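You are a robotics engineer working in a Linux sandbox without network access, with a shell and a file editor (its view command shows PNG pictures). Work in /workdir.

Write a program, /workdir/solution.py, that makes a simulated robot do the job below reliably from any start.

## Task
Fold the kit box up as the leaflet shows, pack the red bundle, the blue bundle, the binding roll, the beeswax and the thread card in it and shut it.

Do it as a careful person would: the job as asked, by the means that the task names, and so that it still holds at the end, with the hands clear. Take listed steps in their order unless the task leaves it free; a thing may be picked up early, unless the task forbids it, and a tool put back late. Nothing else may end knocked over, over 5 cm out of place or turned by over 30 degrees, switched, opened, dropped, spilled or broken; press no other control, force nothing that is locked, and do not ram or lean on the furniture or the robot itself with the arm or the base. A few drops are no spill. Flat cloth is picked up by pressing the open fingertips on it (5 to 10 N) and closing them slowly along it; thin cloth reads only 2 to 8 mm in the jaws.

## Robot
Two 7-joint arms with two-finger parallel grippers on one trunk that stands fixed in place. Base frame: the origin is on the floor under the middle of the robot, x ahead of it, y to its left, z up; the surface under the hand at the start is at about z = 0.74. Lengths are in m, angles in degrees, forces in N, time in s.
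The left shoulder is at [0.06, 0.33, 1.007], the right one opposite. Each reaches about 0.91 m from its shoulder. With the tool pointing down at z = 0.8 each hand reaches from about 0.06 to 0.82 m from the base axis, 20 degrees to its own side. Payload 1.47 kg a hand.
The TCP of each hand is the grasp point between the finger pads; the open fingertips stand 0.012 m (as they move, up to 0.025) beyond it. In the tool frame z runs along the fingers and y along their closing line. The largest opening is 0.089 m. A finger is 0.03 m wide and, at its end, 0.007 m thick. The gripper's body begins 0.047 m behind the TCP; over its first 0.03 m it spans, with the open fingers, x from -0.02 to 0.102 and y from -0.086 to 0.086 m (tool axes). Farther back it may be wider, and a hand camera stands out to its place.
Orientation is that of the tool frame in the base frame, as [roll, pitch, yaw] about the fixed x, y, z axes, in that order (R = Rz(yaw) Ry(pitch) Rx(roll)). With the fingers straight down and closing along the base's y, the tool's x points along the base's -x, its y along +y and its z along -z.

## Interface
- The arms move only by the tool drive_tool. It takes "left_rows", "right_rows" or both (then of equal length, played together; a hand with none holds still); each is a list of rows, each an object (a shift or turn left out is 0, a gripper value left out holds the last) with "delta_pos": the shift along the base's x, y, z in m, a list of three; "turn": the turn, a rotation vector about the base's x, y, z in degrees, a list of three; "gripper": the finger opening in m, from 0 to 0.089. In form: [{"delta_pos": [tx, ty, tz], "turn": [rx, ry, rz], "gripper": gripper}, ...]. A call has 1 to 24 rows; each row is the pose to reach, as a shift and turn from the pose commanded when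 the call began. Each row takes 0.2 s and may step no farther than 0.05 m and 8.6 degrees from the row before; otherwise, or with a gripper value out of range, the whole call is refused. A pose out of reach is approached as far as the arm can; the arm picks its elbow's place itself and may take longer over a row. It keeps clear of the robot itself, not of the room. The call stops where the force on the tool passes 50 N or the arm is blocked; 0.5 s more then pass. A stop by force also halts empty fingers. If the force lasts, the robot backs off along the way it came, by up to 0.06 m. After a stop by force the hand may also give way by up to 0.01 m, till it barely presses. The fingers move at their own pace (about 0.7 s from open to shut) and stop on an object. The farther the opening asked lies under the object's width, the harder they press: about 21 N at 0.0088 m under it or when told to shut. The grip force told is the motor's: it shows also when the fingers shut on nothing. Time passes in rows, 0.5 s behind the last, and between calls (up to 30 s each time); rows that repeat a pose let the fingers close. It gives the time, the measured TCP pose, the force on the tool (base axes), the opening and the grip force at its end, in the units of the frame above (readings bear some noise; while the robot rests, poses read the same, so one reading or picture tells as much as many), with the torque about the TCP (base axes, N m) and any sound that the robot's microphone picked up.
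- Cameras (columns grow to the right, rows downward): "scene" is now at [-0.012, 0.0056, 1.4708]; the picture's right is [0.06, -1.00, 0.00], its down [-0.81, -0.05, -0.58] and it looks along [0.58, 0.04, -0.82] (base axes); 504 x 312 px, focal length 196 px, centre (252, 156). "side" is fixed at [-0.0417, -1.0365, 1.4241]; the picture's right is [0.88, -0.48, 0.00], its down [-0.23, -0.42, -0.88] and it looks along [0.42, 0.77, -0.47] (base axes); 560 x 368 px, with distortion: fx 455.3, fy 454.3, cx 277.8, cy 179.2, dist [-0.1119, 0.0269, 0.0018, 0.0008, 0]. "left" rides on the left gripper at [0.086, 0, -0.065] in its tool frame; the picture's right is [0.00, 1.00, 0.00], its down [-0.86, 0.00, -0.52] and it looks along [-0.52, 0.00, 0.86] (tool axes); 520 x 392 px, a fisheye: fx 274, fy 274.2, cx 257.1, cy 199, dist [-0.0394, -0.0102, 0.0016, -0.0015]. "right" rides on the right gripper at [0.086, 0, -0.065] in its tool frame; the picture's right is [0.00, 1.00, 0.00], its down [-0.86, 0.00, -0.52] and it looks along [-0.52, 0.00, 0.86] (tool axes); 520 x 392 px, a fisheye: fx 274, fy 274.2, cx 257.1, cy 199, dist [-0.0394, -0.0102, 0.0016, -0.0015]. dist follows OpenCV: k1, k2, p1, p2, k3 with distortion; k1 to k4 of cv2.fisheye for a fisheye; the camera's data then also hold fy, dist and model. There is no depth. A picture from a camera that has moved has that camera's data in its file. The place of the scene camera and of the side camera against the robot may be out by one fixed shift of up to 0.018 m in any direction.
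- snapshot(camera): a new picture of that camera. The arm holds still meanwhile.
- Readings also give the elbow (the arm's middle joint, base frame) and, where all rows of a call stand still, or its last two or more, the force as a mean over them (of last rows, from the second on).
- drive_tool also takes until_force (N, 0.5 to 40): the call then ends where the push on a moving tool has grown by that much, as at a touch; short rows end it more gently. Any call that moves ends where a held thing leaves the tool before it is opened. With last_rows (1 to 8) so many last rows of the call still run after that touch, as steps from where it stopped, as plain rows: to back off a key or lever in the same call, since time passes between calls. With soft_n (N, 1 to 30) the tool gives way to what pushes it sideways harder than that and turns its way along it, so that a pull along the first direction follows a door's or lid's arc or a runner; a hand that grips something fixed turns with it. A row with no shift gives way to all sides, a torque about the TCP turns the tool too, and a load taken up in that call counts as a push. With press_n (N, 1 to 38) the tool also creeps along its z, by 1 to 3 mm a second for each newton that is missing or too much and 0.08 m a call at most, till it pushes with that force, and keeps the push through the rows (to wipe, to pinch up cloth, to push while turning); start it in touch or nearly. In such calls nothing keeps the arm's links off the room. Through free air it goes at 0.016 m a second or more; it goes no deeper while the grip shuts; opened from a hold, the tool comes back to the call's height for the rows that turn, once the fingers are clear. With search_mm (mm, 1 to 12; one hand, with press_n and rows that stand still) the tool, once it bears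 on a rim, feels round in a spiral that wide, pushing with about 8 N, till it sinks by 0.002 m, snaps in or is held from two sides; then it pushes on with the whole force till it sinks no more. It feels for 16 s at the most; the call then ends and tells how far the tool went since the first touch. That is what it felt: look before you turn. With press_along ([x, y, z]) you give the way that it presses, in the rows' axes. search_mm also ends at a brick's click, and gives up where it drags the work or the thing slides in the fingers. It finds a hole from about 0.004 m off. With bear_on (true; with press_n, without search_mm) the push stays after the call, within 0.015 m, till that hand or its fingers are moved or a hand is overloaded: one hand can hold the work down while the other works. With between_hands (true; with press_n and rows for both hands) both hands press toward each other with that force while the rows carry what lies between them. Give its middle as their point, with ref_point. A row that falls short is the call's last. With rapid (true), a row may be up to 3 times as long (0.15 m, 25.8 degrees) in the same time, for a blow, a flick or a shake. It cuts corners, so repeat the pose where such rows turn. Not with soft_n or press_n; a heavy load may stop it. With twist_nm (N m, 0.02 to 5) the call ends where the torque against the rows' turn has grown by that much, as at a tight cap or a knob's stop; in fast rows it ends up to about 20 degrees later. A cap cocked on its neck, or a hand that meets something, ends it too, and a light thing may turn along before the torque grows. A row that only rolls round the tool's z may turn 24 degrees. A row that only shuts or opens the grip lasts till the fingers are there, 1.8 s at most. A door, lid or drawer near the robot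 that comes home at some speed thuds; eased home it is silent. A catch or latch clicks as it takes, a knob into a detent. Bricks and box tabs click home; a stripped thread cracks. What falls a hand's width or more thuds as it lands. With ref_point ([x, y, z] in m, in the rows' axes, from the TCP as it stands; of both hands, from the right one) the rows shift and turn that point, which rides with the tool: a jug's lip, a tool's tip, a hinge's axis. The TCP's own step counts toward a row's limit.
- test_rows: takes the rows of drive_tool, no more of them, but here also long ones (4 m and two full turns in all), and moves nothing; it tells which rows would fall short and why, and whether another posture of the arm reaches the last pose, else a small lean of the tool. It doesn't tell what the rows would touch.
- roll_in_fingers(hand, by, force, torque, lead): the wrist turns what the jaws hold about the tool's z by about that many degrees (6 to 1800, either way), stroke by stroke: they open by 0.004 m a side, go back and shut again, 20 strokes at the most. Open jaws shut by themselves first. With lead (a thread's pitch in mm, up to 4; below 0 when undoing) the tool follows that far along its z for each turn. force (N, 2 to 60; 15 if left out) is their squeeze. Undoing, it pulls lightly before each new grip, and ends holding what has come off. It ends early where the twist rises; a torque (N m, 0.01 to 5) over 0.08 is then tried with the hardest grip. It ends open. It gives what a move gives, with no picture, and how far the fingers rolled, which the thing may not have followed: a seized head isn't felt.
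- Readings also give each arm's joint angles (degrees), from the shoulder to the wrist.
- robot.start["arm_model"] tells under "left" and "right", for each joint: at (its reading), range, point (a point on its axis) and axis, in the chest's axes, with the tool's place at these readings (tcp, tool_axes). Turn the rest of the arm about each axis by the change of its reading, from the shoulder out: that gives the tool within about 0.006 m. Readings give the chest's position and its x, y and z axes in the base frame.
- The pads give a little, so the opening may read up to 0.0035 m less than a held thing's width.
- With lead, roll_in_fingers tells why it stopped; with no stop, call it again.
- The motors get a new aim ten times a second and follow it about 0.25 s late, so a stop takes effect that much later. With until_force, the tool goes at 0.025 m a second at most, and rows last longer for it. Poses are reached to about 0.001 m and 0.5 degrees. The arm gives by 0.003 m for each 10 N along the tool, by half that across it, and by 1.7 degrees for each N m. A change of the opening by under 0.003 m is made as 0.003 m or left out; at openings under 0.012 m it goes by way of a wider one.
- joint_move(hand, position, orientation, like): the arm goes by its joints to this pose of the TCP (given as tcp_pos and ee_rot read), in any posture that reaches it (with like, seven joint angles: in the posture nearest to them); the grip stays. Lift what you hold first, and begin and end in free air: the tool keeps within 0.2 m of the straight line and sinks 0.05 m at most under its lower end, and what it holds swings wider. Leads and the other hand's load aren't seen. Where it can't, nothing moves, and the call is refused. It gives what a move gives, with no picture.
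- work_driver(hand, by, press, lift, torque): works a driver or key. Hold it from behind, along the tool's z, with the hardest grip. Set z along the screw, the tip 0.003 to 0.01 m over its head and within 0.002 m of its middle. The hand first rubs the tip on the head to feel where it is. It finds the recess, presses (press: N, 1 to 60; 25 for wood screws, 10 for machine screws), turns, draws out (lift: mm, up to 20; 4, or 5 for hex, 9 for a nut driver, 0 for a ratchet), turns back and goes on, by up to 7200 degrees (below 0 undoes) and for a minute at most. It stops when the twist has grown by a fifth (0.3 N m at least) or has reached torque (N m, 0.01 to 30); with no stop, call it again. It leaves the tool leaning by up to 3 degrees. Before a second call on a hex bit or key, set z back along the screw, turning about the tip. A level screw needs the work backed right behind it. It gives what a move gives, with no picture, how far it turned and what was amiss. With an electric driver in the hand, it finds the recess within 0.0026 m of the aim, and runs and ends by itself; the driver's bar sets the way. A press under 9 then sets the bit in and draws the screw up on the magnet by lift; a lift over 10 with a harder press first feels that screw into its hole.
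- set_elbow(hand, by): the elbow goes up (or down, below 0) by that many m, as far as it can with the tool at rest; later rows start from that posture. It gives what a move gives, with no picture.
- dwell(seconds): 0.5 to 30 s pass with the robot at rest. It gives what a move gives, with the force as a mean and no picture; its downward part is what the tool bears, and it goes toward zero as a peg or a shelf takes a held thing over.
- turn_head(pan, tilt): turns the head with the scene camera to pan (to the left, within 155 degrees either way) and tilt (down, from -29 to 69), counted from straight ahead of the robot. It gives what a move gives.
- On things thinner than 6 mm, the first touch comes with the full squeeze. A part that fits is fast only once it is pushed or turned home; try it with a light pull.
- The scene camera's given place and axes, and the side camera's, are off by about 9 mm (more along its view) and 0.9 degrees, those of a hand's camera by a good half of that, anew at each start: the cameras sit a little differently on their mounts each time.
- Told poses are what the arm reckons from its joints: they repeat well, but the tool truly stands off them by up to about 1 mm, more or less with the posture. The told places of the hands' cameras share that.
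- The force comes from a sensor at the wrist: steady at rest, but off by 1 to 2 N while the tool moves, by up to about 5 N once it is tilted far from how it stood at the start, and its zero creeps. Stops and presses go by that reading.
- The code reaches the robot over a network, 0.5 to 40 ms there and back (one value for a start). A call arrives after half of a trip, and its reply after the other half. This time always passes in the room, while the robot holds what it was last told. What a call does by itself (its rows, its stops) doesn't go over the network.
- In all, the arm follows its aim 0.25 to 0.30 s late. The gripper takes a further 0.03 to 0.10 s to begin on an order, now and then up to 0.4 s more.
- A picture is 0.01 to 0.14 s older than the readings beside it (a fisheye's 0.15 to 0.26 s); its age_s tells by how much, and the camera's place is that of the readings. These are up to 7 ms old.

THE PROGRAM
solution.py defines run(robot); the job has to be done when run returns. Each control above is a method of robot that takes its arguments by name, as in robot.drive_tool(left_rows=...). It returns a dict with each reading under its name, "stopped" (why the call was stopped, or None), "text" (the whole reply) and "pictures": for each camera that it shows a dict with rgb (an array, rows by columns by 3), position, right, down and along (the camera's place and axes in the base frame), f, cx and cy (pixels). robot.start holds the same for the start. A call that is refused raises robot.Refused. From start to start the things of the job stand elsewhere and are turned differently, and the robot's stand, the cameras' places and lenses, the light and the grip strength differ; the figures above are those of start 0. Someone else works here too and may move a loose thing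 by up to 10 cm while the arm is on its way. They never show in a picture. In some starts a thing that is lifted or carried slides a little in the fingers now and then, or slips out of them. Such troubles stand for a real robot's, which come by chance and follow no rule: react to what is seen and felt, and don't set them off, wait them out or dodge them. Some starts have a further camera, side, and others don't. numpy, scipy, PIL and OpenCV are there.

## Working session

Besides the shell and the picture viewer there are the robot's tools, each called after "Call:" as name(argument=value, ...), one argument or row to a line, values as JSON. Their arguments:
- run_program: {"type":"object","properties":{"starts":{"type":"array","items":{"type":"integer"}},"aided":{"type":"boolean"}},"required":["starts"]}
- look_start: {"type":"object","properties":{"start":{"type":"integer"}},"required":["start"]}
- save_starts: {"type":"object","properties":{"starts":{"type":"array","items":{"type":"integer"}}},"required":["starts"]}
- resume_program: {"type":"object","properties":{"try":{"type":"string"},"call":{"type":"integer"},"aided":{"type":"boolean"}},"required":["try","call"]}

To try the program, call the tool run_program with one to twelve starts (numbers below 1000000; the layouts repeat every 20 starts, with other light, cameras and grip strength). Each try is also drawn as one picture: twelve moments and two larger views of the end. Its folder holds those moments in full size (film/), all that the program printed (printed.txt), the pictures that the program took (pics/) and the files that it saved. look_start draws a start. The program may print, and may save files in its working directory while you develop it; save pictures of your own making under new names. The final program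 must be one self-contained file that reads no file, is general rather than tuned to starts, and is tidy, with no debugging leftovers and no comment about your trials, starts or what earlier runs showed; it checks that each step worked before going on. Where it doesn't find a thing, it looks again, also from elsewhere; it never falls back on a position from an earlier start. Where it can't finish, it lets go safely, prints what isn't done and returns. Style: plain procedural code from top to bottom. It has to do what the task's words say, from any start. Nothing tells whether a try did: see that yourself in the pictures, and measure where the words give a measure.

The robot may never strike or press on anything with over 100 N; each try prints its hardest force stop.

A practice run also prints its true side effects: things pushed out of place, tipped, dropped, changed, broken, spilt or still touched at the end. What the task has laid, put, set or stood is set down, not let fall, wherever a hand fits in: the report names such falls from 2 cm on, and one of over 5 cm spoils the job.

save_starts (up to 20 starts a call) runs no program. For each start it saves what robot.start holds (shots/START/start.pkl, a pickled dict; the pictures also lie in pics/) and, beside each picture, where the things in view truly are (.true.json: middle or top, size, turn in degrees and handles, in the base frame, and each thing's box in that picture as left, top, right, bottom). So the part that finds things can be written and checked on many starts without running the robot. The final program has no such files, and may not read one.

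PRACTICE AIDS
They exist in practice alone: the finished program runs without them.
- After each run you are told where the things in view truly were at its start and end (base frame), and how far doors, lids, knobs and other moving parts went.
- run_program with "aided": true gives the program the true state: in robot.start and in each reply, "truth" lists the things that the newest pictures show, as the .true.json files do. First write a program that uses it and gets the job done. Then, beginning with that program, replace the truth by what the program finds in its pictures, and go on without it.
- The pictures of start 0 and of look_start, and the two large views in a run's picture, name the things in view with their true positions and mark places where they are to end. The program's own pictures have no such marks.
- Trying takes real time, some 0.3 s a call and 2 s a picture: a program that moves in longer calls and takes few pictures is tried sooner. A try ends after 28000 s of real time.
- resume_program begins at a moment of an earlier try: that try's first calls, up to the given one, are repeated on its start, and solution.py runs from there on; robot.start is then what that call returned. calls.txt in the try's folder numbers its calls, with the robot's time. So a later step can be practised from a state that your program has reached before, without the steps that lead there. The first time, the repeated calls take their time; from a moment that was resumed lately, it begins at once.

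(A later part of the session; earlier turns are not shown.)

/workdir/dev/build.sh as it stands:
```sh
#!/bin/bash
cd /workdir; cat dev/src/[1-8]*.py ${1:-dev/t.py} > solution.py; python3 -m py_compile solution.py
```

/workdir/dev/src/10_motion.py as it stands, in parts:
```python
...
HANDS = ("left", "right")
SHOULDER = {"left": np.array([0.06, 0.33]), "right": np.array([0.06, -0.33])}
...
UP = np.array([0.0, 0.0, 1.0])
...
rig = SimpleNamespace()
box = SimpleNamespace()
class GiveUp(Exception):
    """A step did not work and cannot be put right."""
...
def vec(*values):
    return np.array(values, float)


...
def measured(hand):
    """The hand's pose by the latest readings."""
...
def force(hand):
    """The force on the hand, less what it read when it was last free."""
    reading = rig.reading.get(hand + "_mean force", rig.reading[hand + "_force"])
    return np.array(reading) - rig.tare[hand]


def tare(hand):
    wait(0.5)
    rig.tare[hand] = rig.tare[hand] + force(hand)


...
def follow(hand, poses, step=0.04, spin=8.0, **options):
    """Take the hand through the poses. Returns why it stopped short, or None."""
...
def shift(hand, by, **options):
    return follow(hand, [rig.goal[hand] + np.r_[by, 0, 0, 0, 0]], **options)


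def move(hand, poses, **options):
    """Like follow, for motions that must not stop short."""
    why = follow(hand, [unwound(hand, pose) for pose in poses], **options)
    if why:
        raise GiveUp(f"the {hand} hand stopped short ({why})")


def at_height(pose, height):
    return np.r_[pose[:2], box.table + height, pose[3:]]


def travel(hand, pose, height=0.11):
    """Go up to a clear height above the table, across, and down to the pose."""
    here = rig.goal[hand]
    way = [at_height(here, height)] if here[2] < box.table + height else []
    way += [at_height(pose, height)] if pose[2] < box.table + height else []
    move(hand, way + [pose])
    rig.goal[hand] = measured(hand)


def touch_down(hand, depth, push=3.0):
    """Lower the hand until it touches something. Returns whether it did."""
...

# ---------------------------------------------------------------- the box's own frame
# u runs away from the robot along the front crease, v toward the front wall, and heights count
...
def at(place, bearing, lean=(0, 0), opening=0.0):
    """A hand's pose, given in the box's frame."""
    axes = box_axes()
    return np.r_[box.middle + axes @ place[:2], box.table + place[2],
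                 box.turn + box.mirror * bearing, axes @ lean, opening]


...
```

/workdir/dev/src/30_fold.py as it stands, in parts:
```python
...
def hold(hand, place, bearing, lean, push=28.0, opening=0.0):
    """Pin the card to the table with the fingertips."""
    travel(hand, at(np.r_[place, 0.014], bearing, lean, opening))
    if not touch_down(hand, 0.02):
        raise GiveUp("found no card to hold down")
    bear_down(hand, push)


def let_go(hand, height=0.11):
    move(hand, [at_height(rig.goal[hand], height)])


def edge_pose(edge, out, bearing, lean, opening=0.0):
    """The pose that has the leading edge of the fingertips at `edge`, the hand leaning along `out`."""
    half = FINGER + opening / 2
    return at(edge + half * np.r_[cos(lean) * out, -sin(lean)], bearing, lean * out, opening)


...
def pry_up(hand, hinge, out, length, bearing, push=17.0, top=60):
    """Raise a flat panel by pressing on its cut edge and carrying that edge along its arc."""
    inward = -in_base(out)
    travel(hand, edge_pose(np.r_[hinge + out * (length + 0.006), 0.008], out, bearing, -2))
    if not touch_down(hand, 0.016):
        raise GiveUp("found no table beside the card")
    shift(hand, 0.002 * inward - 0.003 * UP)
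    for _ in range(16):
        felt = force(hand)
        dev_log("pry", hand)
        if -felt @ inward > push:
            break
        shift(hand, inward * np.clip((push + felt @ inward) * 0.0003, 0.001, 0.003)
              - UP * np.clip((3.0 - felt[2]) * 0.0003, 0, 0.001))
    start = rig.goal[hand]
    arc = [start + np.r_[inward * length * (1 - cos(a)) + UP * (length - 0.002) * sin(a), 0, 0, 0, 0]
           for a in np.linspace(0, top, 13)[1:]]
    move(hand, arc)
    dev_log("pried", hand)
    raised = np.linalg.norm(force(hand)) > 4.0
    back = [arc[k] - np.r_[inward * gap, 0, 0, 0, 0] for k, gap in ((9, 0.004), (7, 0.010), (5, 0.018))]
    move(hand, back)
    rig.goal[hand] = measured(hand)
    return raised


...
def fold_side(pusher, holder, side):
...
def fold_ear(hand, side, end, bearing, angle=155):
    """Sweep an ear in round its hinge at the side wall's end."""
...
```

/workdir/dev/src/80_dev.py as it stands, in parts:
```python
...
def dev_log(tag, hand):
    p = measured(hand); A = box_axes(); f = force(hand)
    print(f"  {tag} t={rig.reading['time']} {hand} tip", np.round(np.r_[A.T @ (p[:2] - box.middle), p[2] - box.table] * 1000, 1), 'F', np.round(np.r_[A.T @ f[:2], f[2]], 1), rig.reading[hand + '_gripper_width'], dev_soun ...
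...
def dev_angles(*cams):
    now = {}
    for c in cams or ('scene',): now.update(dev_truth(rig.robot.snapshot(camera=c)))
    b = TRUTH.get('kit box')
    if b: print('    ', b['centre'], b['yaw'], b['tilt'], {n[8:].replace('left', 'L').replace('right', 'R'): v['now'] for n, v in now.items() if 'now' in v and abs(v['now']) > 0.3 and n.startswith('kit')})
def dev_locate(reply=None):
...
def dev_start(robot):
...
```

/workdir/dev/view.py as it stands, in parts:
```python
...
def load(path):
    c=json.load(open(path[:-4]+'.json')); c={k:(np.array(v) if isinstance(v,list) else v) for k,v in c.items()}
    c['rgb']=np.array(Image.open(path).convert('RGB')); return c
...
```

Call:
run_program(
  starts=[9],
  aided=true,
)

```text
start 9: the program crashed; ended at 55 s after 44 calls; force stops 0; side effects: none; picture: runs/011_start9/film.png
truly, at the start (base frame, m): kit box middle [0.427, 0.109, 0.741], turned -178.0 degrees; red bundle middle [0.385, 0.39, 0.749], turned 115.0 degrees; kit box inside top [0.427, 0.107, 0.743], turned -178.0 degrees; blue bundle middle [0.536, 0.391, 0.749], turned -58.0 degrees; binding roll middle [0.49, -0.332, 0.75], turned 164.0 degrees; beeswax middle [0.638, -0.173, 0.749], turned -67.0 degrees; thread card middle [0.71, -0.168, 0.748], turned -169.0 degrees; kit box left lid wing middle [0.541, -0.127, 0.741], turned to 0.0 degrees (shut 90.0, open 0.0); kit box lid flap middle [0.439, -0.238, 0.741], turned to 0.0 degrees (shut 90.0, open 0.0); kit box lid middle [0.436, -0.127, 0.741], turned to 0.0 degrees (shut 90.0, open 0.0); kit box inner wall middle [0.421, 0.284, 0.741], turned to 0.0 degrees (shut 90.0, open 0.0); kit box wall top middle [0.422, 0.257, 0.741], turned to -0.0 degrees (shut 90.0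, open 0.0); kit box front wall middle [0.423, 0.229, 0.741], turned to -0.0 degrees (shut 90.0, open 0.0); kit box left front ear middle [0.539, 0.235, 0.741], turned to -0.0 degrees (shut 90.0, open 0.0); kit box right lid wing middle [0.33, -0.134, 0.741], turned to 0.0 degrees (shut 90.0, open 0.0); kit box left back ear middle [0.547, -0.008, 0.741], turned to 0.0 degrees (shut 90.0, open 0.0)
truly, at the end (base frame, m): kit box middle [0.388, 0.106, 0.742], turned -176.0 degrees; red bundle middle [0.385, 0.39, 0.749], turned 115.0 degrees; kit box inside top [0.388, 0.105, 0.743], turned -176.0 degrees; blue bundle middle [0.536, 0.391, 0.749], turned -58.0 degrees; binding roll middle [0.49, -0.332, 0.75], turned 164.0 degrees; beeswax middle [0.638, -0.173, 0.749], turned -67.0 degrees; thread card middle [0.71, -0.168, 0.748], turned -169.0 degrees; kit box left side middle [0.503, 0.115, 0.742], turned to 0.0 degrees (shut 90.0, open 0.0); kit box left back ear middle [0.511, -0.005, 0.742], turned to 0.0 degrees (shut 90.0, open 0.0); kit box left front ear middle [0.494, 0.237, 0.742], turned to 0.0 degrees (shut 90.0, open 0.0); kit box front wall middle [0.379, 0.227, 0.742], turned to 0.0 degrees (shut 90.0, open 0.0); kit box back wall middle [0.396, -0.014, 0.741], turned to -0.0 degrees (shut 90.0, open 0.0); kit box right side middle [0.272, 0.098, 0.742], turned to 0.0 degrees (shut 90.0, open 0.0); kit box wall top middle [0.377, 0.254, 0.742], turned to 0.0 degrees (shut 90.0, open 0.0); kit box right front ear middle [0.263, 0.22, 0.742], turned to 0.0 degrees (shut 90.0, open 0.0); kit box right back ear middle [0.281, -0.022, 0.742], turned to 0.0 degrees (shut 90.0, open 0.0)
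truly, parts that move: kit box left lid wing turns from 90 (shut) to 0 (open) degrees: 0 at the start, 0 to 0 on the way, 0 at the end; kit box lid flap turns from 90 (shut) to 0 (open) degrees: 0 at the start, 0 to 0 on the way, 0 at the end; kit box lid turns from 90 (shut) to 0 (open) degrees: 0 at the start, 0 to 0 on the way, 0 at the end; kit box inner wall turns from 90 (shut) to 0 (open) degrees: 0 at the start, 0 to 0 on the way, -0 at the end; kit box wall top turns from 90 (shut) to 0 (open) degrees: -0 at the start, -0 to -0 on the way, 0 at the end; kit box front wall turns from 90 (shut) to 0 (open) degrees: -0 at the start, -0 to -0 on the way, 0 at the end; kit box left front ear turns from 90 (shut) to 0 (open) degrees: -0 at the start, -0 to -0 on the way, 0 at the end; kit box right lid wing turns from 90 (shut) to 0 (open) degrees: 0 at the start, 0 to 0 on the way, 0 at the end
  pry t=20.6 left tip [152.6  -0.5   0.1] F [1.4 0.2 3.8] 0.0 
  pry t=21.3 left tip [150.   -0.2   0.2] F [2.3 0.2 4.4] 0.0 
  pry t=22.0 left tip [147.2  -0.1   0.1] F [2.  0.3 3.8] 0.0 
  pry t=22.8 left tip [145.   -0.2  -0. ] F [3.2 0.1 3.6] 0.0 
  pry t=23.5 left tip [142.4   0.6   0.1] F [4.7 0.5 2.9] 0.0 
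  pry t=24.2 left tip [139.5   0.8   0.1] F [4.5 0.4 2.7] 0.0 
  pry t=24.9 left tip [136.8   0.2  -0. ] F [4.5 0.8 2.9] 0.0 
  pry t=25.7 left tip [134.1   0.6  -0. ] F [4.6 0.6 2.8] 0.0 
  pry t=26.4 left tip [131.5   1.    0.3] F [5.6 0.2 4.3] 0.0 
  pry t=27.1 left tip [129.    0.7  -0.1] F [5.5 0.9 4.4] 0.0 
  pry t=27.9 left tip [125.5   0.5   0.1] F [5.3 1.2 3.6] 0.0 
  pry t=28.6 left tip [122.4   0.4  -0.2] F [5.4 0.4 4.2] 0.0 
  pry t=29.3 left tip [119.2   0.6  -0. ] F [5.  0.5 4.7] 0.0 
  pry t=30.1 left tip [116.7   0.5   0.1] F [5.8 0.5 4.2] 0.0 
  pry t=30.8 left tip [114.    0.7  -0. ] F [5.3 0.4 4.5] 0.0 
  pry t=31.5 left tip [111.1   0.5  -0. ] F [5.3 0.8 4.2] 0.0 
  pried t=35.2 left tip [79.  -0.5 36.8] F [-0.  -0.  -0.1] 0.0 
  overfolded t=52.1 left tip [66.4 -0.1 24.6] F [5.7 0.3 4.4] 0.0 
     [0.386, 0.106, 0.741] -176.0 0 {}
     [0.388, 0.106, 0.741] -176.0 0 {}
Traceback (most recent call last):
  File "solution.py", line 340, in run
    let_go(K); travel(K, at(vec(-0.16, -0.05, 0.12), 90))
    ~~~~~~^^^
  File "solution.py", line 208, in let_go
    move(hand, [at_height(rig.goal[hand], height)])
    ~~~~^^^^^^^^^^^^^^^^^^^^^^^^^^^^^^^^^^^^^^^^^^^
  File "solution.py", line 142, in move
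    raise GiveUp(f"the {hand} hand stopped short ({why})")
<run_path>.GiveUp: the right hand stopped short (out of reach)
```

View /workdir/runs/011_start9/film.png

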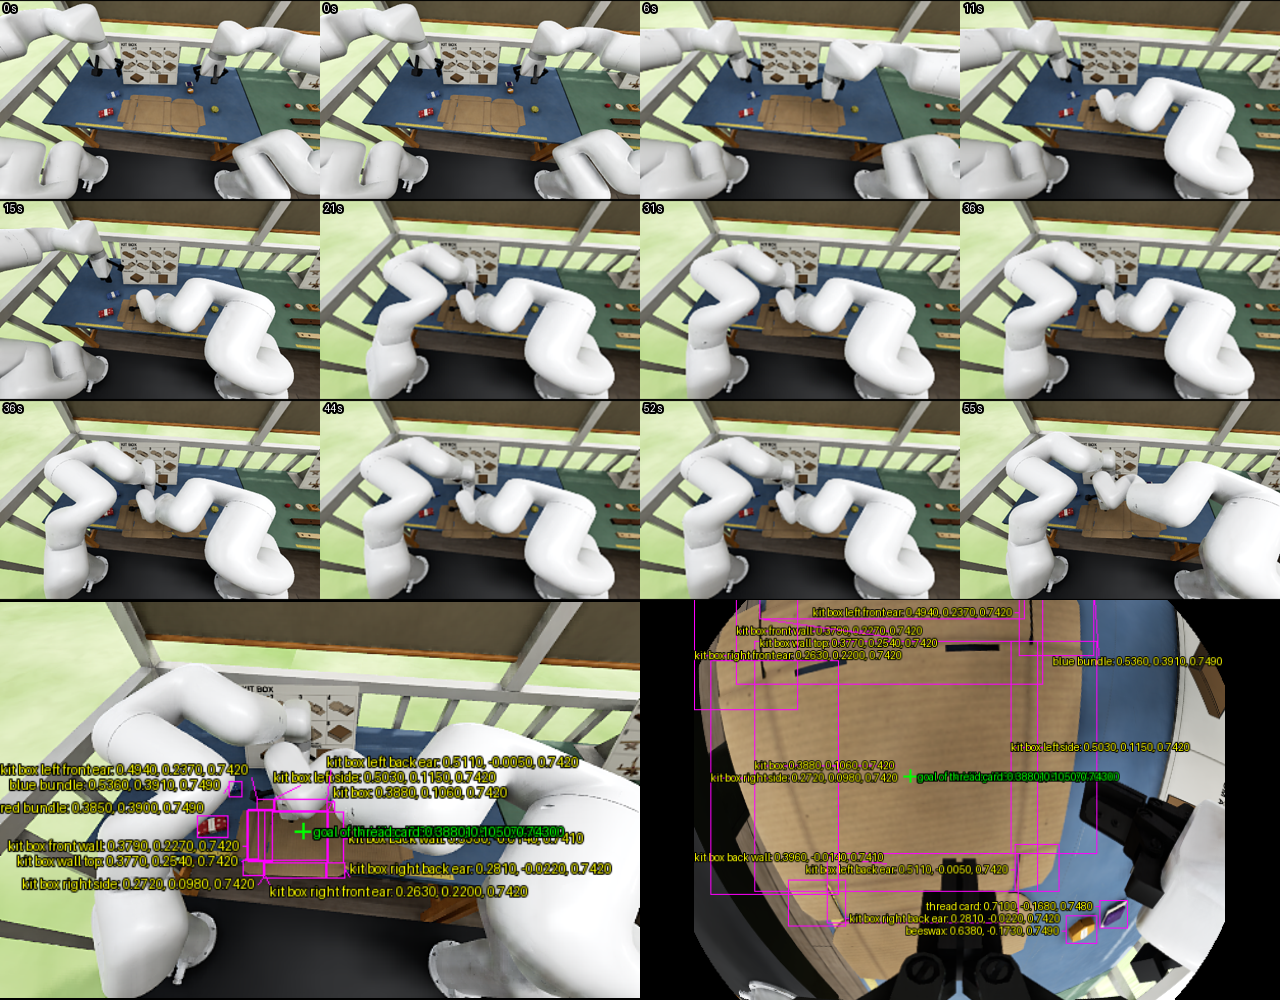

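```bash
cd /workdir && cat runs/011_start9/calls.txt | cut -c1-260 | head -60
```

```text
1 0.0 s snapshot
2 3.0 s drive_tool
3 5.9 s drive_tool
4 8.2 s drive_tool
5 9.2 s dwell
6 10.6 s drive_tool
7 11.3 s drive_tool
8 12.0 s drive_tool
9 12.8 s drive_tool
10 13.5 s drive_tool
11 14.2 s drive_tool
12 14.9 s drive_tool
13 14.9 s snapshot
14 17.6 s drive_tool
15 18.6 s dwell
16 19.9 s drive_tool
17 20.6 s drive_tool
18 21.3 s drive_tool
19 22.0 s drive_tool
20 22.8 s drive_tool
21 23.5 s drive_tool
22 24.2 s drive_tool
23 24.9 s drive_tool
24 25.7 s drive_tool
25 26.4 s drive_tool
26 27.1 s drive_tool
27 27.9 s drive_tool
28 28.6 s drive_tool
29 29.3 s drive_tool
30 30.1 s drive_tool
31 30.8 s drive_tool
32 31.5 s drive_tool
33 32.2 s drive_tool
34 35.2 s drive_tool
35 36.3 s drive_tool
36 36.3 s snapshot
37 37.8 s drive_tool
38 38.8 s dwell
39 43.6 s drive_tool
40 52.1 s dwell
41 52.1 s snapshot
42 53.8 s drive_tool
43 53.8 s snapshot
44 55.2 s drive_tool
```

```bash
cd /workdir && python3 -c "
import pickle,numpy as np
s=pickle.load(open('shots/9/start.pkl','rb'))
np.set_printoptions(precision=4,suppress=True)
for h in ('left','right'):
    m=s['arm_model'][h]
    print(h, type(m), m if not isinstance(m,dict) else list(m.keys()))
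    print(m)
print({k:v for k,v in s.items() if k not in ('pictures','arm_model','text','truth')})
"
cat > dev/t.py <<'EOF'
def run(robot):
    dev_start(robot)
    F, K = box.front_hand, box.lid_hand
    orig = robot.drive_tool
    def spy(**k):
        r = orig(**k); h = 'left' if 'left_rows' in k else 'right'
        print(h, r['time'], r[h+'_tcp_pos'], r[h+'_ee_rot'], r[h+'_force'], r[h+'_joint angles'], r[h+'_elbow'], r['stopped'], r['text'][:150].replace('\n',' | '))
        return r
    robot.drive_tool = spy
    move(F, [at(vec(0.05, 0.22, 0.22), -90)])
    move(K, [at(vec(-0.05, -0.2, 0.22), 90)])
    hold(K, vec(-0.028, 0), 90, vec(-12,0))
    let_go(K)
EOF
dev/build.sh
```

```text
left <class 'dict'> ['at', 'range', 'point', 'axis', 'slides', 'tcp', 'tool_axes']
{'at': [71.15, -29.99, -53.53, 119.8, -24.1, 80.09, -153.92], 'range': [[-175.0, 175.0], [-116.0, 118.0], [-175.0, 175.0], [-3.0, 181.0], [-175.0, 175.0], [-95.0, 178.0], [-175.0, 175.0]], 'point': [[0.06, 0.33, 0.0], [0.06, 0.33, 0.0], [0.0127, 0.4686, 0.2538], [0.0614, 0.4567, 0.2694], [0.3893, 0.3317, 0.28], [0.3893, 0.3317, 0.28], [0.4576, 0.2984, 0.1829]], 'axis': [[0.0, 0.0, -1.0], [0.9463, 0.3232, 0.0], [0.1615, -0.4731, -0.8661], [0.3374, 0.8512, -0.402], [-0.8851, 0.4323, 0.1725], [0.4389, 0.8985, 0.0003], [0.0002, -0.0004, 1.0]], 'slides': [False, False, False, False, False, False, False], 'tcp': [0.4576, 0.2984, 0.0331], 'tool_axes': [[-1.0, -0.0007, 0.0002], [-0.0007, 1.0, 0.0004], [-0.0002, 0.0004, -1.0]]}
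right <class 'dict'> ['at', 'range', 'point', 'axis', 'slides', 'tcp', 'tool_axes']
{'at': [-69.32, 24.88, 96.11, 111.79, -26.02, 72.8, -144.34], 'range': [[-175.0, 175.0], [-116.0, 118.0], [-175.0, 175.0], [-3.0, 181.0], [-175.0, 175.0], [-95.0, 178.0], [-175.0, 175.0]], 'point': [[0.06, -0.33, 0.0], [0.06, -0.33, 0.0], [0.1035, -0.4453, 0.2658], [0.1506, -0.4221, 0.2682], [0.4531, -0.2473, 0.2336], [0.4531, -0.2473, 0.2336], [0.515, -0.2031, 0.1367]], 'axis': [[0.0, 0.0, 1.0], [0.9355, 0.3532, 0.0], [0.1486, -0.3936, 0.9072], [-0.4183, 0.8063, 0.4183], [0.7769, 0.5562, -0.2952], [-0.5823, 0.813, -0.0009], [0.001, -0.0004, -1.0]], 'slides': [False, False, False, False, False, False, False], 'tcp': [0.5152, -0.2031, -0.0131], 'tool_axes': [[-1.0, 0.0009, -0.001], [0.0009, 1.0, -0.0004], [0.001, -0.0004, -1.0]]}
{'stopped': None, 'time': 0.0, 'left_tcp_pos': [0.4575, 0.2986, 1.0402], 'left_ee_rot': [-180.0, 0.0, -179.9], 'left_force': [0.0, 0.0, 0.0], 'left_torque': [0.0, 0.0, 0.0], 'left_gripper_width': 0.0888, 'left_grip_force': 0.0, 'left_joint angles': [71.1, -30.0, -53.5, 119.8, -24.1, 80.1, -153.9], 'left_elbow': [0.0611, 0.4569, 1.2761], 'right_tcp_pos': [0.5151, -0.203, 0.9939], 'right_ee_rot': [-180.0, 0.1, 180.0], 'right_force': [0.0, 0.0, 0.0], 'right_torque': [0.0, 0.0, 0.0], 'right_gripper_width': 0.0888, 'right_grip_force': 0.1, 'right_joint angles': [-69.3, 24.9, 96.1, 111.8, -26.0, 72.8, -144.3], 'right_elbow': [0.151, -0.422, 1.275], 'chest position': [-0.0, -0.0, 1.007], 'chest axes': [[1.0, 0.0004, 0.0], [-0.0004, 1.0, 0.0], [0.0, 0.0, 1.0]], 'head pan, tilt': [6.0, 54.2]}
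```

Call:
run_program(
  starts=[9],
  aided=true,
)

```text
start 9: the program ran to its end; ended at 16 s after 13 calls; force stops 0; side effects: none; picture: runs/012_start9/film.png
truly, at the start (base frame, m): kit box middle [0.427, 0.109, 0.741], turned -178.0 degrees; red bundle middle [0.385, 0.39, 0.749], turned 115.0 degrees; kit box inside top [0.427, 0.107, 0.743], turned -178.0 degrees; blue bundle middle [0.536, 0.391, 0.749], turned -58.0 degrees; binding roll middle [0.49, -0.332, 0.75], turned 164.0 degrees; beeswax middle [0.638, -0.173, 0.749], turned -67.0 degrees; thread card middle [0.71, -0.168, 0.748], turned -169.0 degrees; kit box left lid wing middle [0.541, -0.127, 0.741], turned to 0.0 degrees (shut 90.0, open 0.0); kit box lid flap middle [0.439, -0.238, 0.741], turned to 0.0 degrees (shut 90.0, open 0.0); kit box lid middle [0.436, -0.127, 0.741], turned to 0.0 degrees (shut 90.0, open 0.0); kit box inner wall middle [0.421, 0.284, 0.741], turned to 0.0 degrees (shut 90.0, open 0.0); kit box wall top middle [0.422, 0.257, 0.741], turned to -0.0 degrees (shut 90.0, open 0.0); kit box front wall middle [0.423, 0.229, 0.741], turned to -0.0 degrees (shut 90.0, open 0.0); kit box left front ear middle [0.539, 0.235, 0.741], turned to -0.0 degrees (shut 90.0, open 0.0); kit box right lid wing middle [0.33, -0.134, 0.741], turned to 0.0 degrees (shut 90.0, open 0.0); kit box left back ear middle [0.547, -0.008, 0.741], turned to 0.0 degrees (shut 90.0, open 0.0)
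truly, at the end (base frame, m): kit box middle [0.426, 0.108, 0.742], turned -178.0 degrees; red bundle middle [0.385, 0.39, 0.749], turned 115.0 degrees; kit box inside top [0.427, 0.106, 0.743], turned -178.0 degrees; blue bundle middle [0.536, 0.391, 0.749], turned -58.0 degrees; binding roll middle [0.49, -0.332, 0.75], turned 164.0 degrees; beeswax middle [0.638, -0.173, 0.749], turned -67.0 degrees; thread card middle [0.71, -0.168, 0.748], turned -169.0 degrees; kit box right side middle [0.311, 0.104, 0.742], turned to 0.0 degrees (shut 90.0, open 0.0); kit box back wall middle [0.431, -0.013, 0.741], turned to -0.0 degrees (shut 90.0, open 0.0); kit box front wall middle [0.422, 0.229, 0.742], turned to 0.0 degrees (shut 90.0, open 0.0); kit box right back ear middle [0.316, -0.016, 0.742], turned to 0.0 degrees (shut 90.0, open 0.0); kit box right front ear middle [0.307, 0.226, 0.742], turned to 0.0 degrees (shut 90.0, open 0.0); kit box left side middle [0.542, 0.112, 0.742], turned to 0.0 degrees (shut 90.0, open 0.0); kit box wall top middle [0.421, 0.256, 0.742], turned to -0.0 degrees (shut 90.0, open 0.0); kit box inner wall middle [0.42, 0.283, 0.742], turned to -0.0 degrees (shut 90.0, open 0.0); kit box left back ear middle [0.546, -0.008, 0.742], turned to 0.0 degrees (shut 90.0, open 0.0)
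truly, parts that move: kit box left lid wing turns from 90 (shut) to 0 (open) degrees: 0 at the start, 0 to 0 on the way, 0 at the end; kit box lid flap turns from 90 (shut) to 0 (open) degrees: 0 at the start, 0 to 0 on the way, 0 at the end; kit box lid turns from 90 (shut) to 0 (open) degrees: 0 at the start, 0 to 0 on the way, 0 at the end; kit box inner wall turns from 90 (shut) to 0 (open) degrees: 0 at the start, 0 to 0 on the way, -0 at the end; kit box wall top turns from 90 (shut) to 0 (open) degrees: -0 at the start, -0 to -0 on the way, -0 at the end; kit box front wall turns from 90 (shut) to 0 (open) degrees: -0 at the start, -0 to -0 on the way, 0 at the end; kit box left front ear turns from 90 (shut) to 0 (open) degrees: -0 at the start, -0 to -0 on the way, -0 at the end; kit box right lid wing turns from 90 (shut) to 0 (open) degrees: 0 at the start, 0 to 0 on the way, 0 at the end
 (right hand): the force on the tool changed by as much as was asked; the commanded pose now lies on the row's line, as far along as the tool got time: 10.7 | left_tcp_pos: [0.4693, 0.3304, 0.9847] | left_ee_rot: [179.9, 0.1, -88.2] | left_force: [-0.1, -0.2, 0.1] | left_torque: [0.02, -0.01, 0.0] | left_
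right 11.4 [0.3946, 0.1074, 0.7667] [168.2, -0.3, 91.9] [-2.2, -4.2, 12.4] [-93.7, -33.5, 148.1, 116.5, 15.1, 28.3, -45.0] [0.101, -0.133, 1.2271] None time: 11.4 | left_tcp_pos: [0.4691, 0.3302, 0.9848] | left_ee_rot: [179.9, 0.1, -88.2] | left_force: [-0.1, -0.1, 0.1] | left_torque: [0.01, -0.01, 0.0] | left_
right 12.1 [0.3947, 0.1077, 0.7665] [168.1, -0.3, 91.8] [-4.2, -6.7, 19.3] [-93.7, -33.6, 148.1, 116.4, 15.2, 28.3, -45.1] [0.101, -0.1329, 1.226] None time: 12.1 | left_tcp_pos: [0.469, 0.3302, 0.9849] | left_ee_rot: [179.9, 0.1, -88.2] | left_force: [-0.1, -0.1, 0.2] | left_torque: [0.01, -0.02, 0.0] | left_g
right 12.8 [0.3947, 0.1077, 0.7664] [168.0, -0.3, 91.8] [-4.9, -7.4, 23.8] [-93.6, -33.7, 148.0, 116.5, 15.3, 28.1, -45.0] [0.0999, -0.1331, 1.2259] None time: 12.8 | left_tcp_pos: [0.4689, 0.3301, 0.9849] | left_ee_rot: [179.9, 0.1, -88.2] | left_force: [-0.2, 0.0, 0.0] | left_torque: [0.0, -0.03, 0.0] | left_gr
right 13.6 [0.3947, 0.1077, 0.7664] [167.9, -0.4, 91.8] [-3.3, -5.7, 24.8] [-93.5, -33.6, 147.9, 116.7, 15.3, 27.8, -45.0] [0.0999, -0.1331, 1.2259] None time: 13.6 | left_tcp_pos: [0.4689, 0.3302, 0.9849] | left_ee_rot: [179.9, 0.1, -88.2] | left_force: [0.0, -0.1, 0.1] | left_torque: [0.0, 0.0, 0.0] | left_grip
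right 14.3 [0.3947, 0.1077, 0.7665] [167.8, -0.5, 91.8] [-2.8, -4.2, 24.1] [-93.5, -33.6, 147.9, 116.8, 15.4, 27.6, -45.0] [0.0999, -0.1331, 1.2259] None time: 14.3 | left_tcp_pos: [0.469, 0.3302, 0.9849] | left_ee_rot: [179.9, 0.1, -88.2] | left_force: [0.1, 0.2, 0.0] | left_torque: [-0.03, 0.02, 0.0] | left_gri
right 15.0 [0.3946, 0.1077, 0.7665] [167.7, -0.7, 91.8] [-1.7, -3.2, 24.6] [-93.4, -33.5, 147.8, 117.1, 15.4, 27.3, -45.0] [0.1, -0.133, 1.2271] None time: 15.0 | left_tcp_pos: [0.469, 0.3302, 0.9849] | left_ee_rot: [179.9, 0.1, -88.2] | left_force: [0.0, 0.1, 0.1] | left_torque: [-0.02, 0.0, 0.0] | left_grip
right 16.5 [0.3916, 0.1039, 0.8745] [168.0, 0.0, 91.9] [0.1, -0.2, 0.4] [-86.1, -20.5, 139.1, 115.2, 5.5, 41.9, -40.2] [0.0849, -0.1879, 1.2681] None time: 16.5 | left_tcp_pos: [0.4694, 0.3303, 0.9847] | left_ee_rot: [179.9, 0.1, -88.2] | left_force: [0.0, 0.2, 0.0] | left_torque: [-0.04, 0.0, 0.0] | left_gri
```

```bash
cd /workdir && grep -n "bear_on\|press_n" dev/*.py | head; cat runs/012_start9/printed.txt | cut -c1-175
cat > dev/t.py <<'EOF'
def run(robot):
    dev_start(robot)
    F, K = box.front_hand, box.lid_hand
    orig = robot.drive_tool
    def spy(**k):
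        r = orig(**k); h = 'left' if 'left_rows' in k else 'right'
        print(h, r['time'], r['stopped'], r['text'].split('time:')[0][:200])
        for h in HANDS: print('    ', r[h+'_tcp_pos'], r[h+'_ee_rot'], r[h+'_force'], r[h+'_joint angles'], r[h+'_elbow'])
        return r
    move(F, [at(vec(0.05, 0.22, 0.22), -90)])
    move(K, [at(vec(-0.05, -0.2, 0.22), 90)])
    hold(K, vec(-0.028, 0), 90, vec(-12,0))
    robot.drive_tool = spy
    travel(F, edge_pose(np.r_[0.146, 0, 0.008], vec(1,0), -90, -2))
    touch_down(F, 0.016)
    shift(F, vec(-0.003,0,-0.003))
    shift(F, vec(-0.003,0,0))
    shift(F, vec(-0.003,0,0))
    shift(F, vec(-0.003,0,0))
    shift(F, vec(-0.003,0,0))
EOF
dev/build.sh
```

```text
dev/base.py:55:            if bad or 'press_n' in kw or 'soft_n' in kw: sync(h)
dev/e2.py:8:    drive(right=[(None,None,None)]*5,press_n=30,press_along=[0,0,-1],bear_on=True); show('bear')
left 3.0 [0.4687, 0.3304, 0.9851] [179.8, 0.1, -88.0] [0.0, -0.2, 0.1] [51.6, -18.3, -46.8, 126.4, -14.4, 67.2, -76.0] [0.0539, 0.3988, 1.2959] None time: 3.0 | left_tcp_pos: 
right 6.0 [0.3843, -0.0929, 0.985] [180.0, -0.1, 91.9] [-0.1, 0.0, 0.0] [-93.7, 19.9, 134.9, 127.8, -15.1, 67.2, -43.0] [0.0929, -0.397, 1.295] None time: 6.0 | left_tcp_pos: 
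right 8.3 [0.3939, 0.1081, 0.7782] [168.3, -0.1, 91.9] [0.0, -0.1, 0.2] [-93.2, -32.0, 147.4, 116.4, 13.8, 29.9, -44.3] [0.0991, -0.1391, 1.2319] None time: 8.3 | left_tcp_pos
right 10.7 [0.3947, 0.1075, 0.7674] [168.3, -0.1, 91.9] [0.2, -0.4, 0.9] [-93.8, -33.4, 148.1, 116.4, 14.9, 28.6, -45.0] [0.1012, -0.1341, 1.2271] stopped in row 1 (right hand
right 11.4 [0.3946, 0.1074, 0.7667] [168.2, -0.3, 91.9] [-2.2, -4.2, 12.4] [-93.7, -33.5, 148.1, 116.5, 15.1, 28.3, -45.0] [0.101, -0.133, 1.2271] None time: 11.4 | left_tcp_p
right 12.1 [0.3947, 0.1077, 0.7665] [168.1, -0.3, 91.8] [-4.2, -6.7, 19.3] [-93.7, -33.6, 148.1, 116.4, 15.2, 28.3, -45.1] [0.101, -0.1329, 1.226] None time: 12.1 | left_tcp_p
right 12.8 [0.3947, 0.1077, 0.7664] [168.0, -0.3, 91.8] [-4.9, -7.4, 23.8] [-93.6, -33.7, 148.0, 116.5, 15.3, 28.1, -45.0] [0.0999, -0.1331, 1.2259] None time: 12.8 | left_tcp
right 13.6 [0.3947, 0.1077, 0.7664] [167.9, -0.4, 91.8] [-3.3, -5.7, 24.8] [-93.5, -33.6, 147.9, 116.7, 15.3, 27.8, -45.0] [0.0999, -0.1331, 1.2259] None time: 13.6 | left_tcp
right 14.3 [0.3947, 0.1077, 0.7665] [167.8, -0.5, 91.8] [-2.8, -4.2, 24.1] [-93.5, -33.6, 147.9, 116.8, 15.4, 27.6, -45.0] [0.0999, -0.1331, 1.2259] None time: 14.3 | left_tcp
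right 15.0 [0.3946, 0.1077, 0.7665] [167.7, -0.7, 91.8] [-1.7, -3.2, 24.6] [-93.4, -33.5, 147.8, 117.1, 15.4, 27.3, -45.0] [0.1, -0.133, 1.2271] None time: 15.0 | left_tcp_pos
right 16.5 [0.3916, 0.1039, 0.8745] [168.0, 0.0, 91.9] [0.1, -0.2, 0.4] [-86.1, -20.5, 139.1, 115.2, 5.5, 41.9, -40.2] [0.0849, -0.1879, 1.2681] None time: 16.5 | left_tcp_pos
```

Call:
run_program(
  starts=[9],
  aided=true,
)

```text
start 9: the program ran to its end; ended at 23 s after 20 calls; force stops 0; side effects: kit box is still touched; kit box left side is still touched; picture: runs/013_start9/film.png
truly, at the start (base frame, m): kit box middle [0.427, 0.109, 0.741], turned -178.0 degrees; red bundle middle [0.385, 0.39, 0.749], turned 115.0 degrees; kit box inside top [0.427, 0.107, 0.743], turned -178.0 degrees; blue bundle middle [0.536, 0.391, 0.749], turned -58.0 degrees; binding roll middle [0.49, -0.332, 0.75], turned 164.0 degrees; beeswax middle [0.638, -0.173, 0.749], turned -67.0 degrees; thread card middle [0.71, -0.168, 0.748], turned -169.0 degrees; kit box left lid wing middle [0.541, -0.127, 0.741], turned to 0.0 degrees (shut 90.0, open 0.0); kit box lid flap middle [0.439, -0.238, 0.741], turned to 0.0 degrees (shut 90.0, open 0.0); kit box lid middle [0.436, -0.127, 0.741], turned to 0.0 degrees (shut 90.0, open 0.0); kit box inner wall middle [0.421, 0.284, 0.741], turned to 0.0 degrees (shut 90.0, open 0.0); kit box wall top middle [0.422, 0.257, 0.741], turned to -0.0 degrees (shut 90.0, open 0.0); kit box front wall middle [0.423, 0.229, 0.741], turned to -0.0 degrees (shut 90.0, open 0.0); kit box left front ear middle [0.539, 0.235, 0.741], turned to -0.0 degrees (shut 90.0, open 0.0); kit box right lid wing middle [0.33, -0.134, 0.741], turned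 to 0.0 degrees (shut 90.0, open 0.0); kit box left back ear middle [0.547, -0.008, 0.741], turned to 0.0 degrees (shut 90.0, open 0.0)
truly, at the end (base frame, m): kit box middle [0.423, 0.109, 0.741], turned -178.0 degrees; red bundle middle [0.385, 0.39, 0.749], turned 115.0 degrees; kit box inside top [0.423, 0.108, 0.743], turned -178.0 degrees; blue bundle middle [0.536, 0.391, 0.749], turned -58.0 degrees; binding roll middle [0.49, -0.332, 0.75], turned 164.0 degrees; beeswax middle [0.638, -0.173, 0.749], turned -67.0 degrees; thread card middle [0.71, -0.168, 0.748], turned -169.0 degrees; kit box left side middle [0.538, 0.114, 0.741], turned to -0.0 degrees (shut 90.0, open 0.0); kit box right side middle [0.307, 0.105, 0.742], turned to 0.0 degrees (shut 90.0, open 0.0); kit box left back ear middle [0.543, -0.006, 0.742], turned to 0.0 degrees (shut 90.0, open 0.0); kit box front wall middle [0.418, 0.23, 0.742], turned to 0.0 degrees (shut 90.0, open 0.0); kit box back wall middle [0.428, -0.011, 0.741], turned to -0.0 degrees (shut 90.0, open 0.0); kit box left front ear middle [0.533, 0.236, 0.742], turned to 0.0 degrees (shut 90.0, open 0.0); kit box right back ear middle [0.312, -0.015, 0.742], turned to 0.0 degrees (shut 90.0, open 0.0); kit box right front ear middle [0.302, 0.227, 0.742], turned to 0.0 degrees (shut 90.0, open 0.0); kit box wall top middle [0.417, 0.257, 0.742], turned to -0.0 degrees (shut 90.0, open 0.0)
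truly, parts that move: kit box left lid wing turns from 90 (shut) to 0 (open) degrees: 0 at the start, 0 to 0 on the way, 0 at the end; kit box lid flap turns from 90 (shut) to 0 (open) degrees: 0 at the start, 0 to 0 on the way, 0 at the end; kit box lid turns from 90 (shut) to 0 (open) degrees: 0 at the start, 0 to 0 on the way, 0 at the end; kit box inner wall turns from 90 (shut) to 0 (open) degrees: 0 at the start, 0 to 0 on the way, -0 at the end; kit box wall top turns from 90 (shut) to 0 (open) degrees: -0 at the start, -0 to -0 on the way, -0 at the end; kit box front wall turns from 90 (shut) to 0 (open) degrees: -0 at the start, -0 to -0 on the way, 0 at the end; kit box left front ear turns from 90 (shut) to 0 (open) degrees: -0 at the start, -0 to -0 on the way, 0 at the end; kit box right lid wing turns from 90 (shut) to 0 (open) degrees: 0 at the start, 0 to 0 on the way, 0 at the end
left 17.4 None 
     [0.5783, 0.1138, 0.7728] [-178.0, 0.3, -88.2] [0.3, 0.1, 0.2] [52.3, 36.8, -32.2, 107.1, 26.6, 42.1, -82.6] [0.2109, 0.1801, 1.215]
     [0.3946, 0.1079, 0.7665] [167.5, -0.7, 91.7] [-2.1, -3.3, 24.8] [-93.5, -33.4, 148.0, 117.2, 15.0, 27.0, -44.5] [0.1, -0.133, 1.2272]
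left 19.7 stopped in row 1 (left hand): the force on the tool changed by as much as was asked; the commanded pose now lies on the row's line, as far along as the tool got 
     [0.5791, 0.1142, 0.7648] [-178.0, 0.3, -88.2] [-0.3, 0.2, 1.0] [51.5, 37.6, -31.4, 107.0, 27.0, 41.2, -82.9] [0.215, 0.179, 1.212]
     [0.3942, 0.1079, 0.7672] [167.5, -0.7, 91.7] [-0.9, -1.1, 2.8] [-93.2, -33.3, 147.7, 117.2, 15.0, 27.2, -44.5] [0.0988, -0.134, 1.2272]
left 20.4 None 
     [0.5781, 0.1143, 0.7646] [-177.7, 0.1, -88.1] [2.1, 0.5, 3.8] [51.7, 37.3, -31.4, 107.7, 27.1, 40.5, -82.9] [0.214, 0.18, 1.2128]
     [0.3943, 0.1079, 0.7672] [167.6, -0.7, 91.6] [-0.8, -0.8, 2.4] [-93.2, -33.3, 147.8, 117.2, 15.0, 27.2, -44.5] [0.0988, -0.134, 1.2272]
left 21.1 None 
     [0.575, 0.1141, 0.7646] [-177.7, 0.1, -88.0] [2.2, 0.6, 3.6] [52.1, 36.8, -31.4, 108.4, 27.0, 40.1, -82.7] [0.2118, 0.1801, 1.2149]
     [0.3943, 0.1079, 0.7672] [167.6, -0.7, 91.6] [-0.6, -0.9, 2.5] [-93.2, -33.3, 147.8, 117.2, 15.0, 27.2, -44.5] [0.0988, -0.134, 1.2272]
left 21.9 None 
     [0.5726, 0.1144, 0.7648] [-177.6, 0.1, -88.1] [3.4, 0.2, 3.6] [52.3, 36.4, -31.5, 109.2, 27.0, 39.6, -82.7] [0.2099, 0.1811, 1.2161]
     [0.3943, 0.108, 0.7672] [167.5, -0.7, 91.7] [-0.8, -0.7, 2.6] [-93.2, -33.3, 147.8, 117.2, 15.0, 27.2, -44.5] [0.0988, -0.134, 1.2272]
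left 22.6 None 
     [0.5697, 0.1147, 0.7646] [-177.4, 0.1, -88.0] [5.0, 1.0, 3.9] [52.7, 36.0, -31.6, 109.9, 26.9, 39.2, -82.5] [0.2081, 0.181, 1.2178]
     [0.3937, 0.1085, 0.7675] [167.6, -0.7, 91.7] [-2.2, -0.7, 4.0] [-93.2, -33.3, 147.8, 117.2, 15.0, 27.3, -44.4] [0.099, -0.134, 1.2279]
left 23.3 None 
     [0.5669, 0.1147, 0.7646] [-177.5, 0.1, -88.0] [4.7, 0.9, 2.8] [53.0, 35.6, -31.6, 110.6, 26.8, 38.9, -82.4] [0.207, 0.181, 1.2188]
     [0.3938, 0.1084, 0.7673] [167.6, -0.7, 91.7] [-1.7, -0.1, 2.8] [-93.2, -33.3, 147.8, 117.2, 15.0, 27.3, -44.4] [0.099, -0.1342, 1.2271]
```

```bash
cd /workdir
python3 - <<'EOF'
import re
p='/workdir/dev/src/10_motion.py'
s=open(p).read()
old=s[s.index('def travel('):s.index('# ---------------------------------------------------------------- the box\'s own frame')]
new='''def raise_elbow(hand):
    """Bring the elbow back up if it has swung in toward the other arm."""
    way = rig.goal[hand][:2] - SHOULDER[hand]
    elbow = np.array(rig.reading[hand + "_elbow"][:2]) - SHOULDER[hand]
    inward = (way[0] * elbow[1] - way[1] * elbow[0]) / np.linalg.norm(way) * (1 if hand == "right" else -1)
    if inward > 0.03:
        rig.reading = rig.robot.set_elbow(hand=hand, by=0.15)
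        print('elbow', hand, inward, elbow + SHOULDER[hand], rig.reading[hand + "_elbow"], rig.reading['time'], rig.reading['text'][:100])


def travel(hand, pose, height=0.11):
    """Go up to a clear height above the table, across, and down to the pose."""
    here = rig.goal[hand]
    way = [at_height(here, height)] if here[2] < box.table + height else []
    move(hand, way + [at_height(pose, max(height, pose[2] - box.table))])
    raise_elbow(hand)
    rig.goal[hand] = measured(hand)
    move(hand, [pose])
    rig.goal[hand] = measured(hand)


def touch_down(hand, depth, push=3.0):
    """Lower the hand until it touches something. Returns whether it did."""
    tare(hand)
    start = rig.goal[hand]
    touched = shift(hand, -depth * UP, until_force=push)
    rig.goal[hand] = np.r_[start[:2], rig.goal[hand][2], start[3:]]
    return bool(touched)


def bear_down(hand, push):
    """Press straight down with this force and keep pressing."""
    ease = np.zeros(3)
    for _ in range(3):
        pose = rig.goal[hand] + np.r_[ease, 0, 0, 0, 0]
        follow(hand, [pose] * 5, press_n=push, press_along=[0, 0, -1], bear_on=True)
        rig.goal[hand] = measured(hand)
        ease = force(hand) * vec(0.0003, 0.0003, 0)
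        dev_log('bear', hand)
        if np.linalg.norm(ease) < 0.0008 and force(hand)[2] > 0.8 * push:
            return


'''
s=s.replace(old,new)
open(p,'w').write(s)
p='/workdir/dev/src/30_fold.py'
s=open(p).read()
s=s.replace('''    travel(hand, at(np.r_[place, 0.014], bearing, lean, opening))
    if not touch_down(hand, 0.02):
        raise GiveUp("found no card to hold down")
    bear_down(hand, push)
''','''    travel(hand, at(np.r_[place, 0.009], bearing, lean, opening))
    tare(hand)
    bear_down(hand, push)
''')
s=s.replace('dev_log("pry", hand)','dev_log("pry", hand); dev_log("   other", HANDS[hand == "left"])')
open(p,'w').write(s)
EOF
cat > dev/t.py <<'EOF'
def run(robot):
    dev_start(robot)
    F, K = box.front_hand, box.lid_hand
    travel(F, at(vec(0.05, 0.22, 0.22), -90))
    travel(K, at(vec(-0.05, -0.2, 0.22), 90))
    fold_side(F, K, 1)
    travel(F, at(vec(0.1, 0.2, 0.12), -90))
    let_go(K); travel(K, at(vec(-0.16, -0.05, 0.12), 90))
    fold_side(K, F, -1)
    travel(K, at(vec(-0.1, -0.2, 0.12), 90))
    let_go(F); travel(F, at(vec(0, 0.2, 0.12), -90))
    hold(K, vec(0, -0.05), 90, (0, -15), 15, 0.07); dev_locate()
    for s in (1, -1): fold_ear(F, s, 1, -90)
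    dev_angles(F)
    travel(F, at(vec(0, 0.2, 0.12), -90))
    let_go(K); travel(K, at(vec(0, -0.2, 0.12), 90))
    hold(F, vec(0, 0.05), -90, (0, 15), 15, 0.07); dev_locate()
    for s in (1, -1): fold_ear(K, s, -1, 90)
    travel(K, at(vec(0, -0.25, 0.2), 90)); let_go(F); travel(F, at(vec(0, 0.25, 0.2), -90)); 
    dev_angles(F, K, 'scene', 'side')
EOF
dev/build.sh
```

```text
(no output)
```

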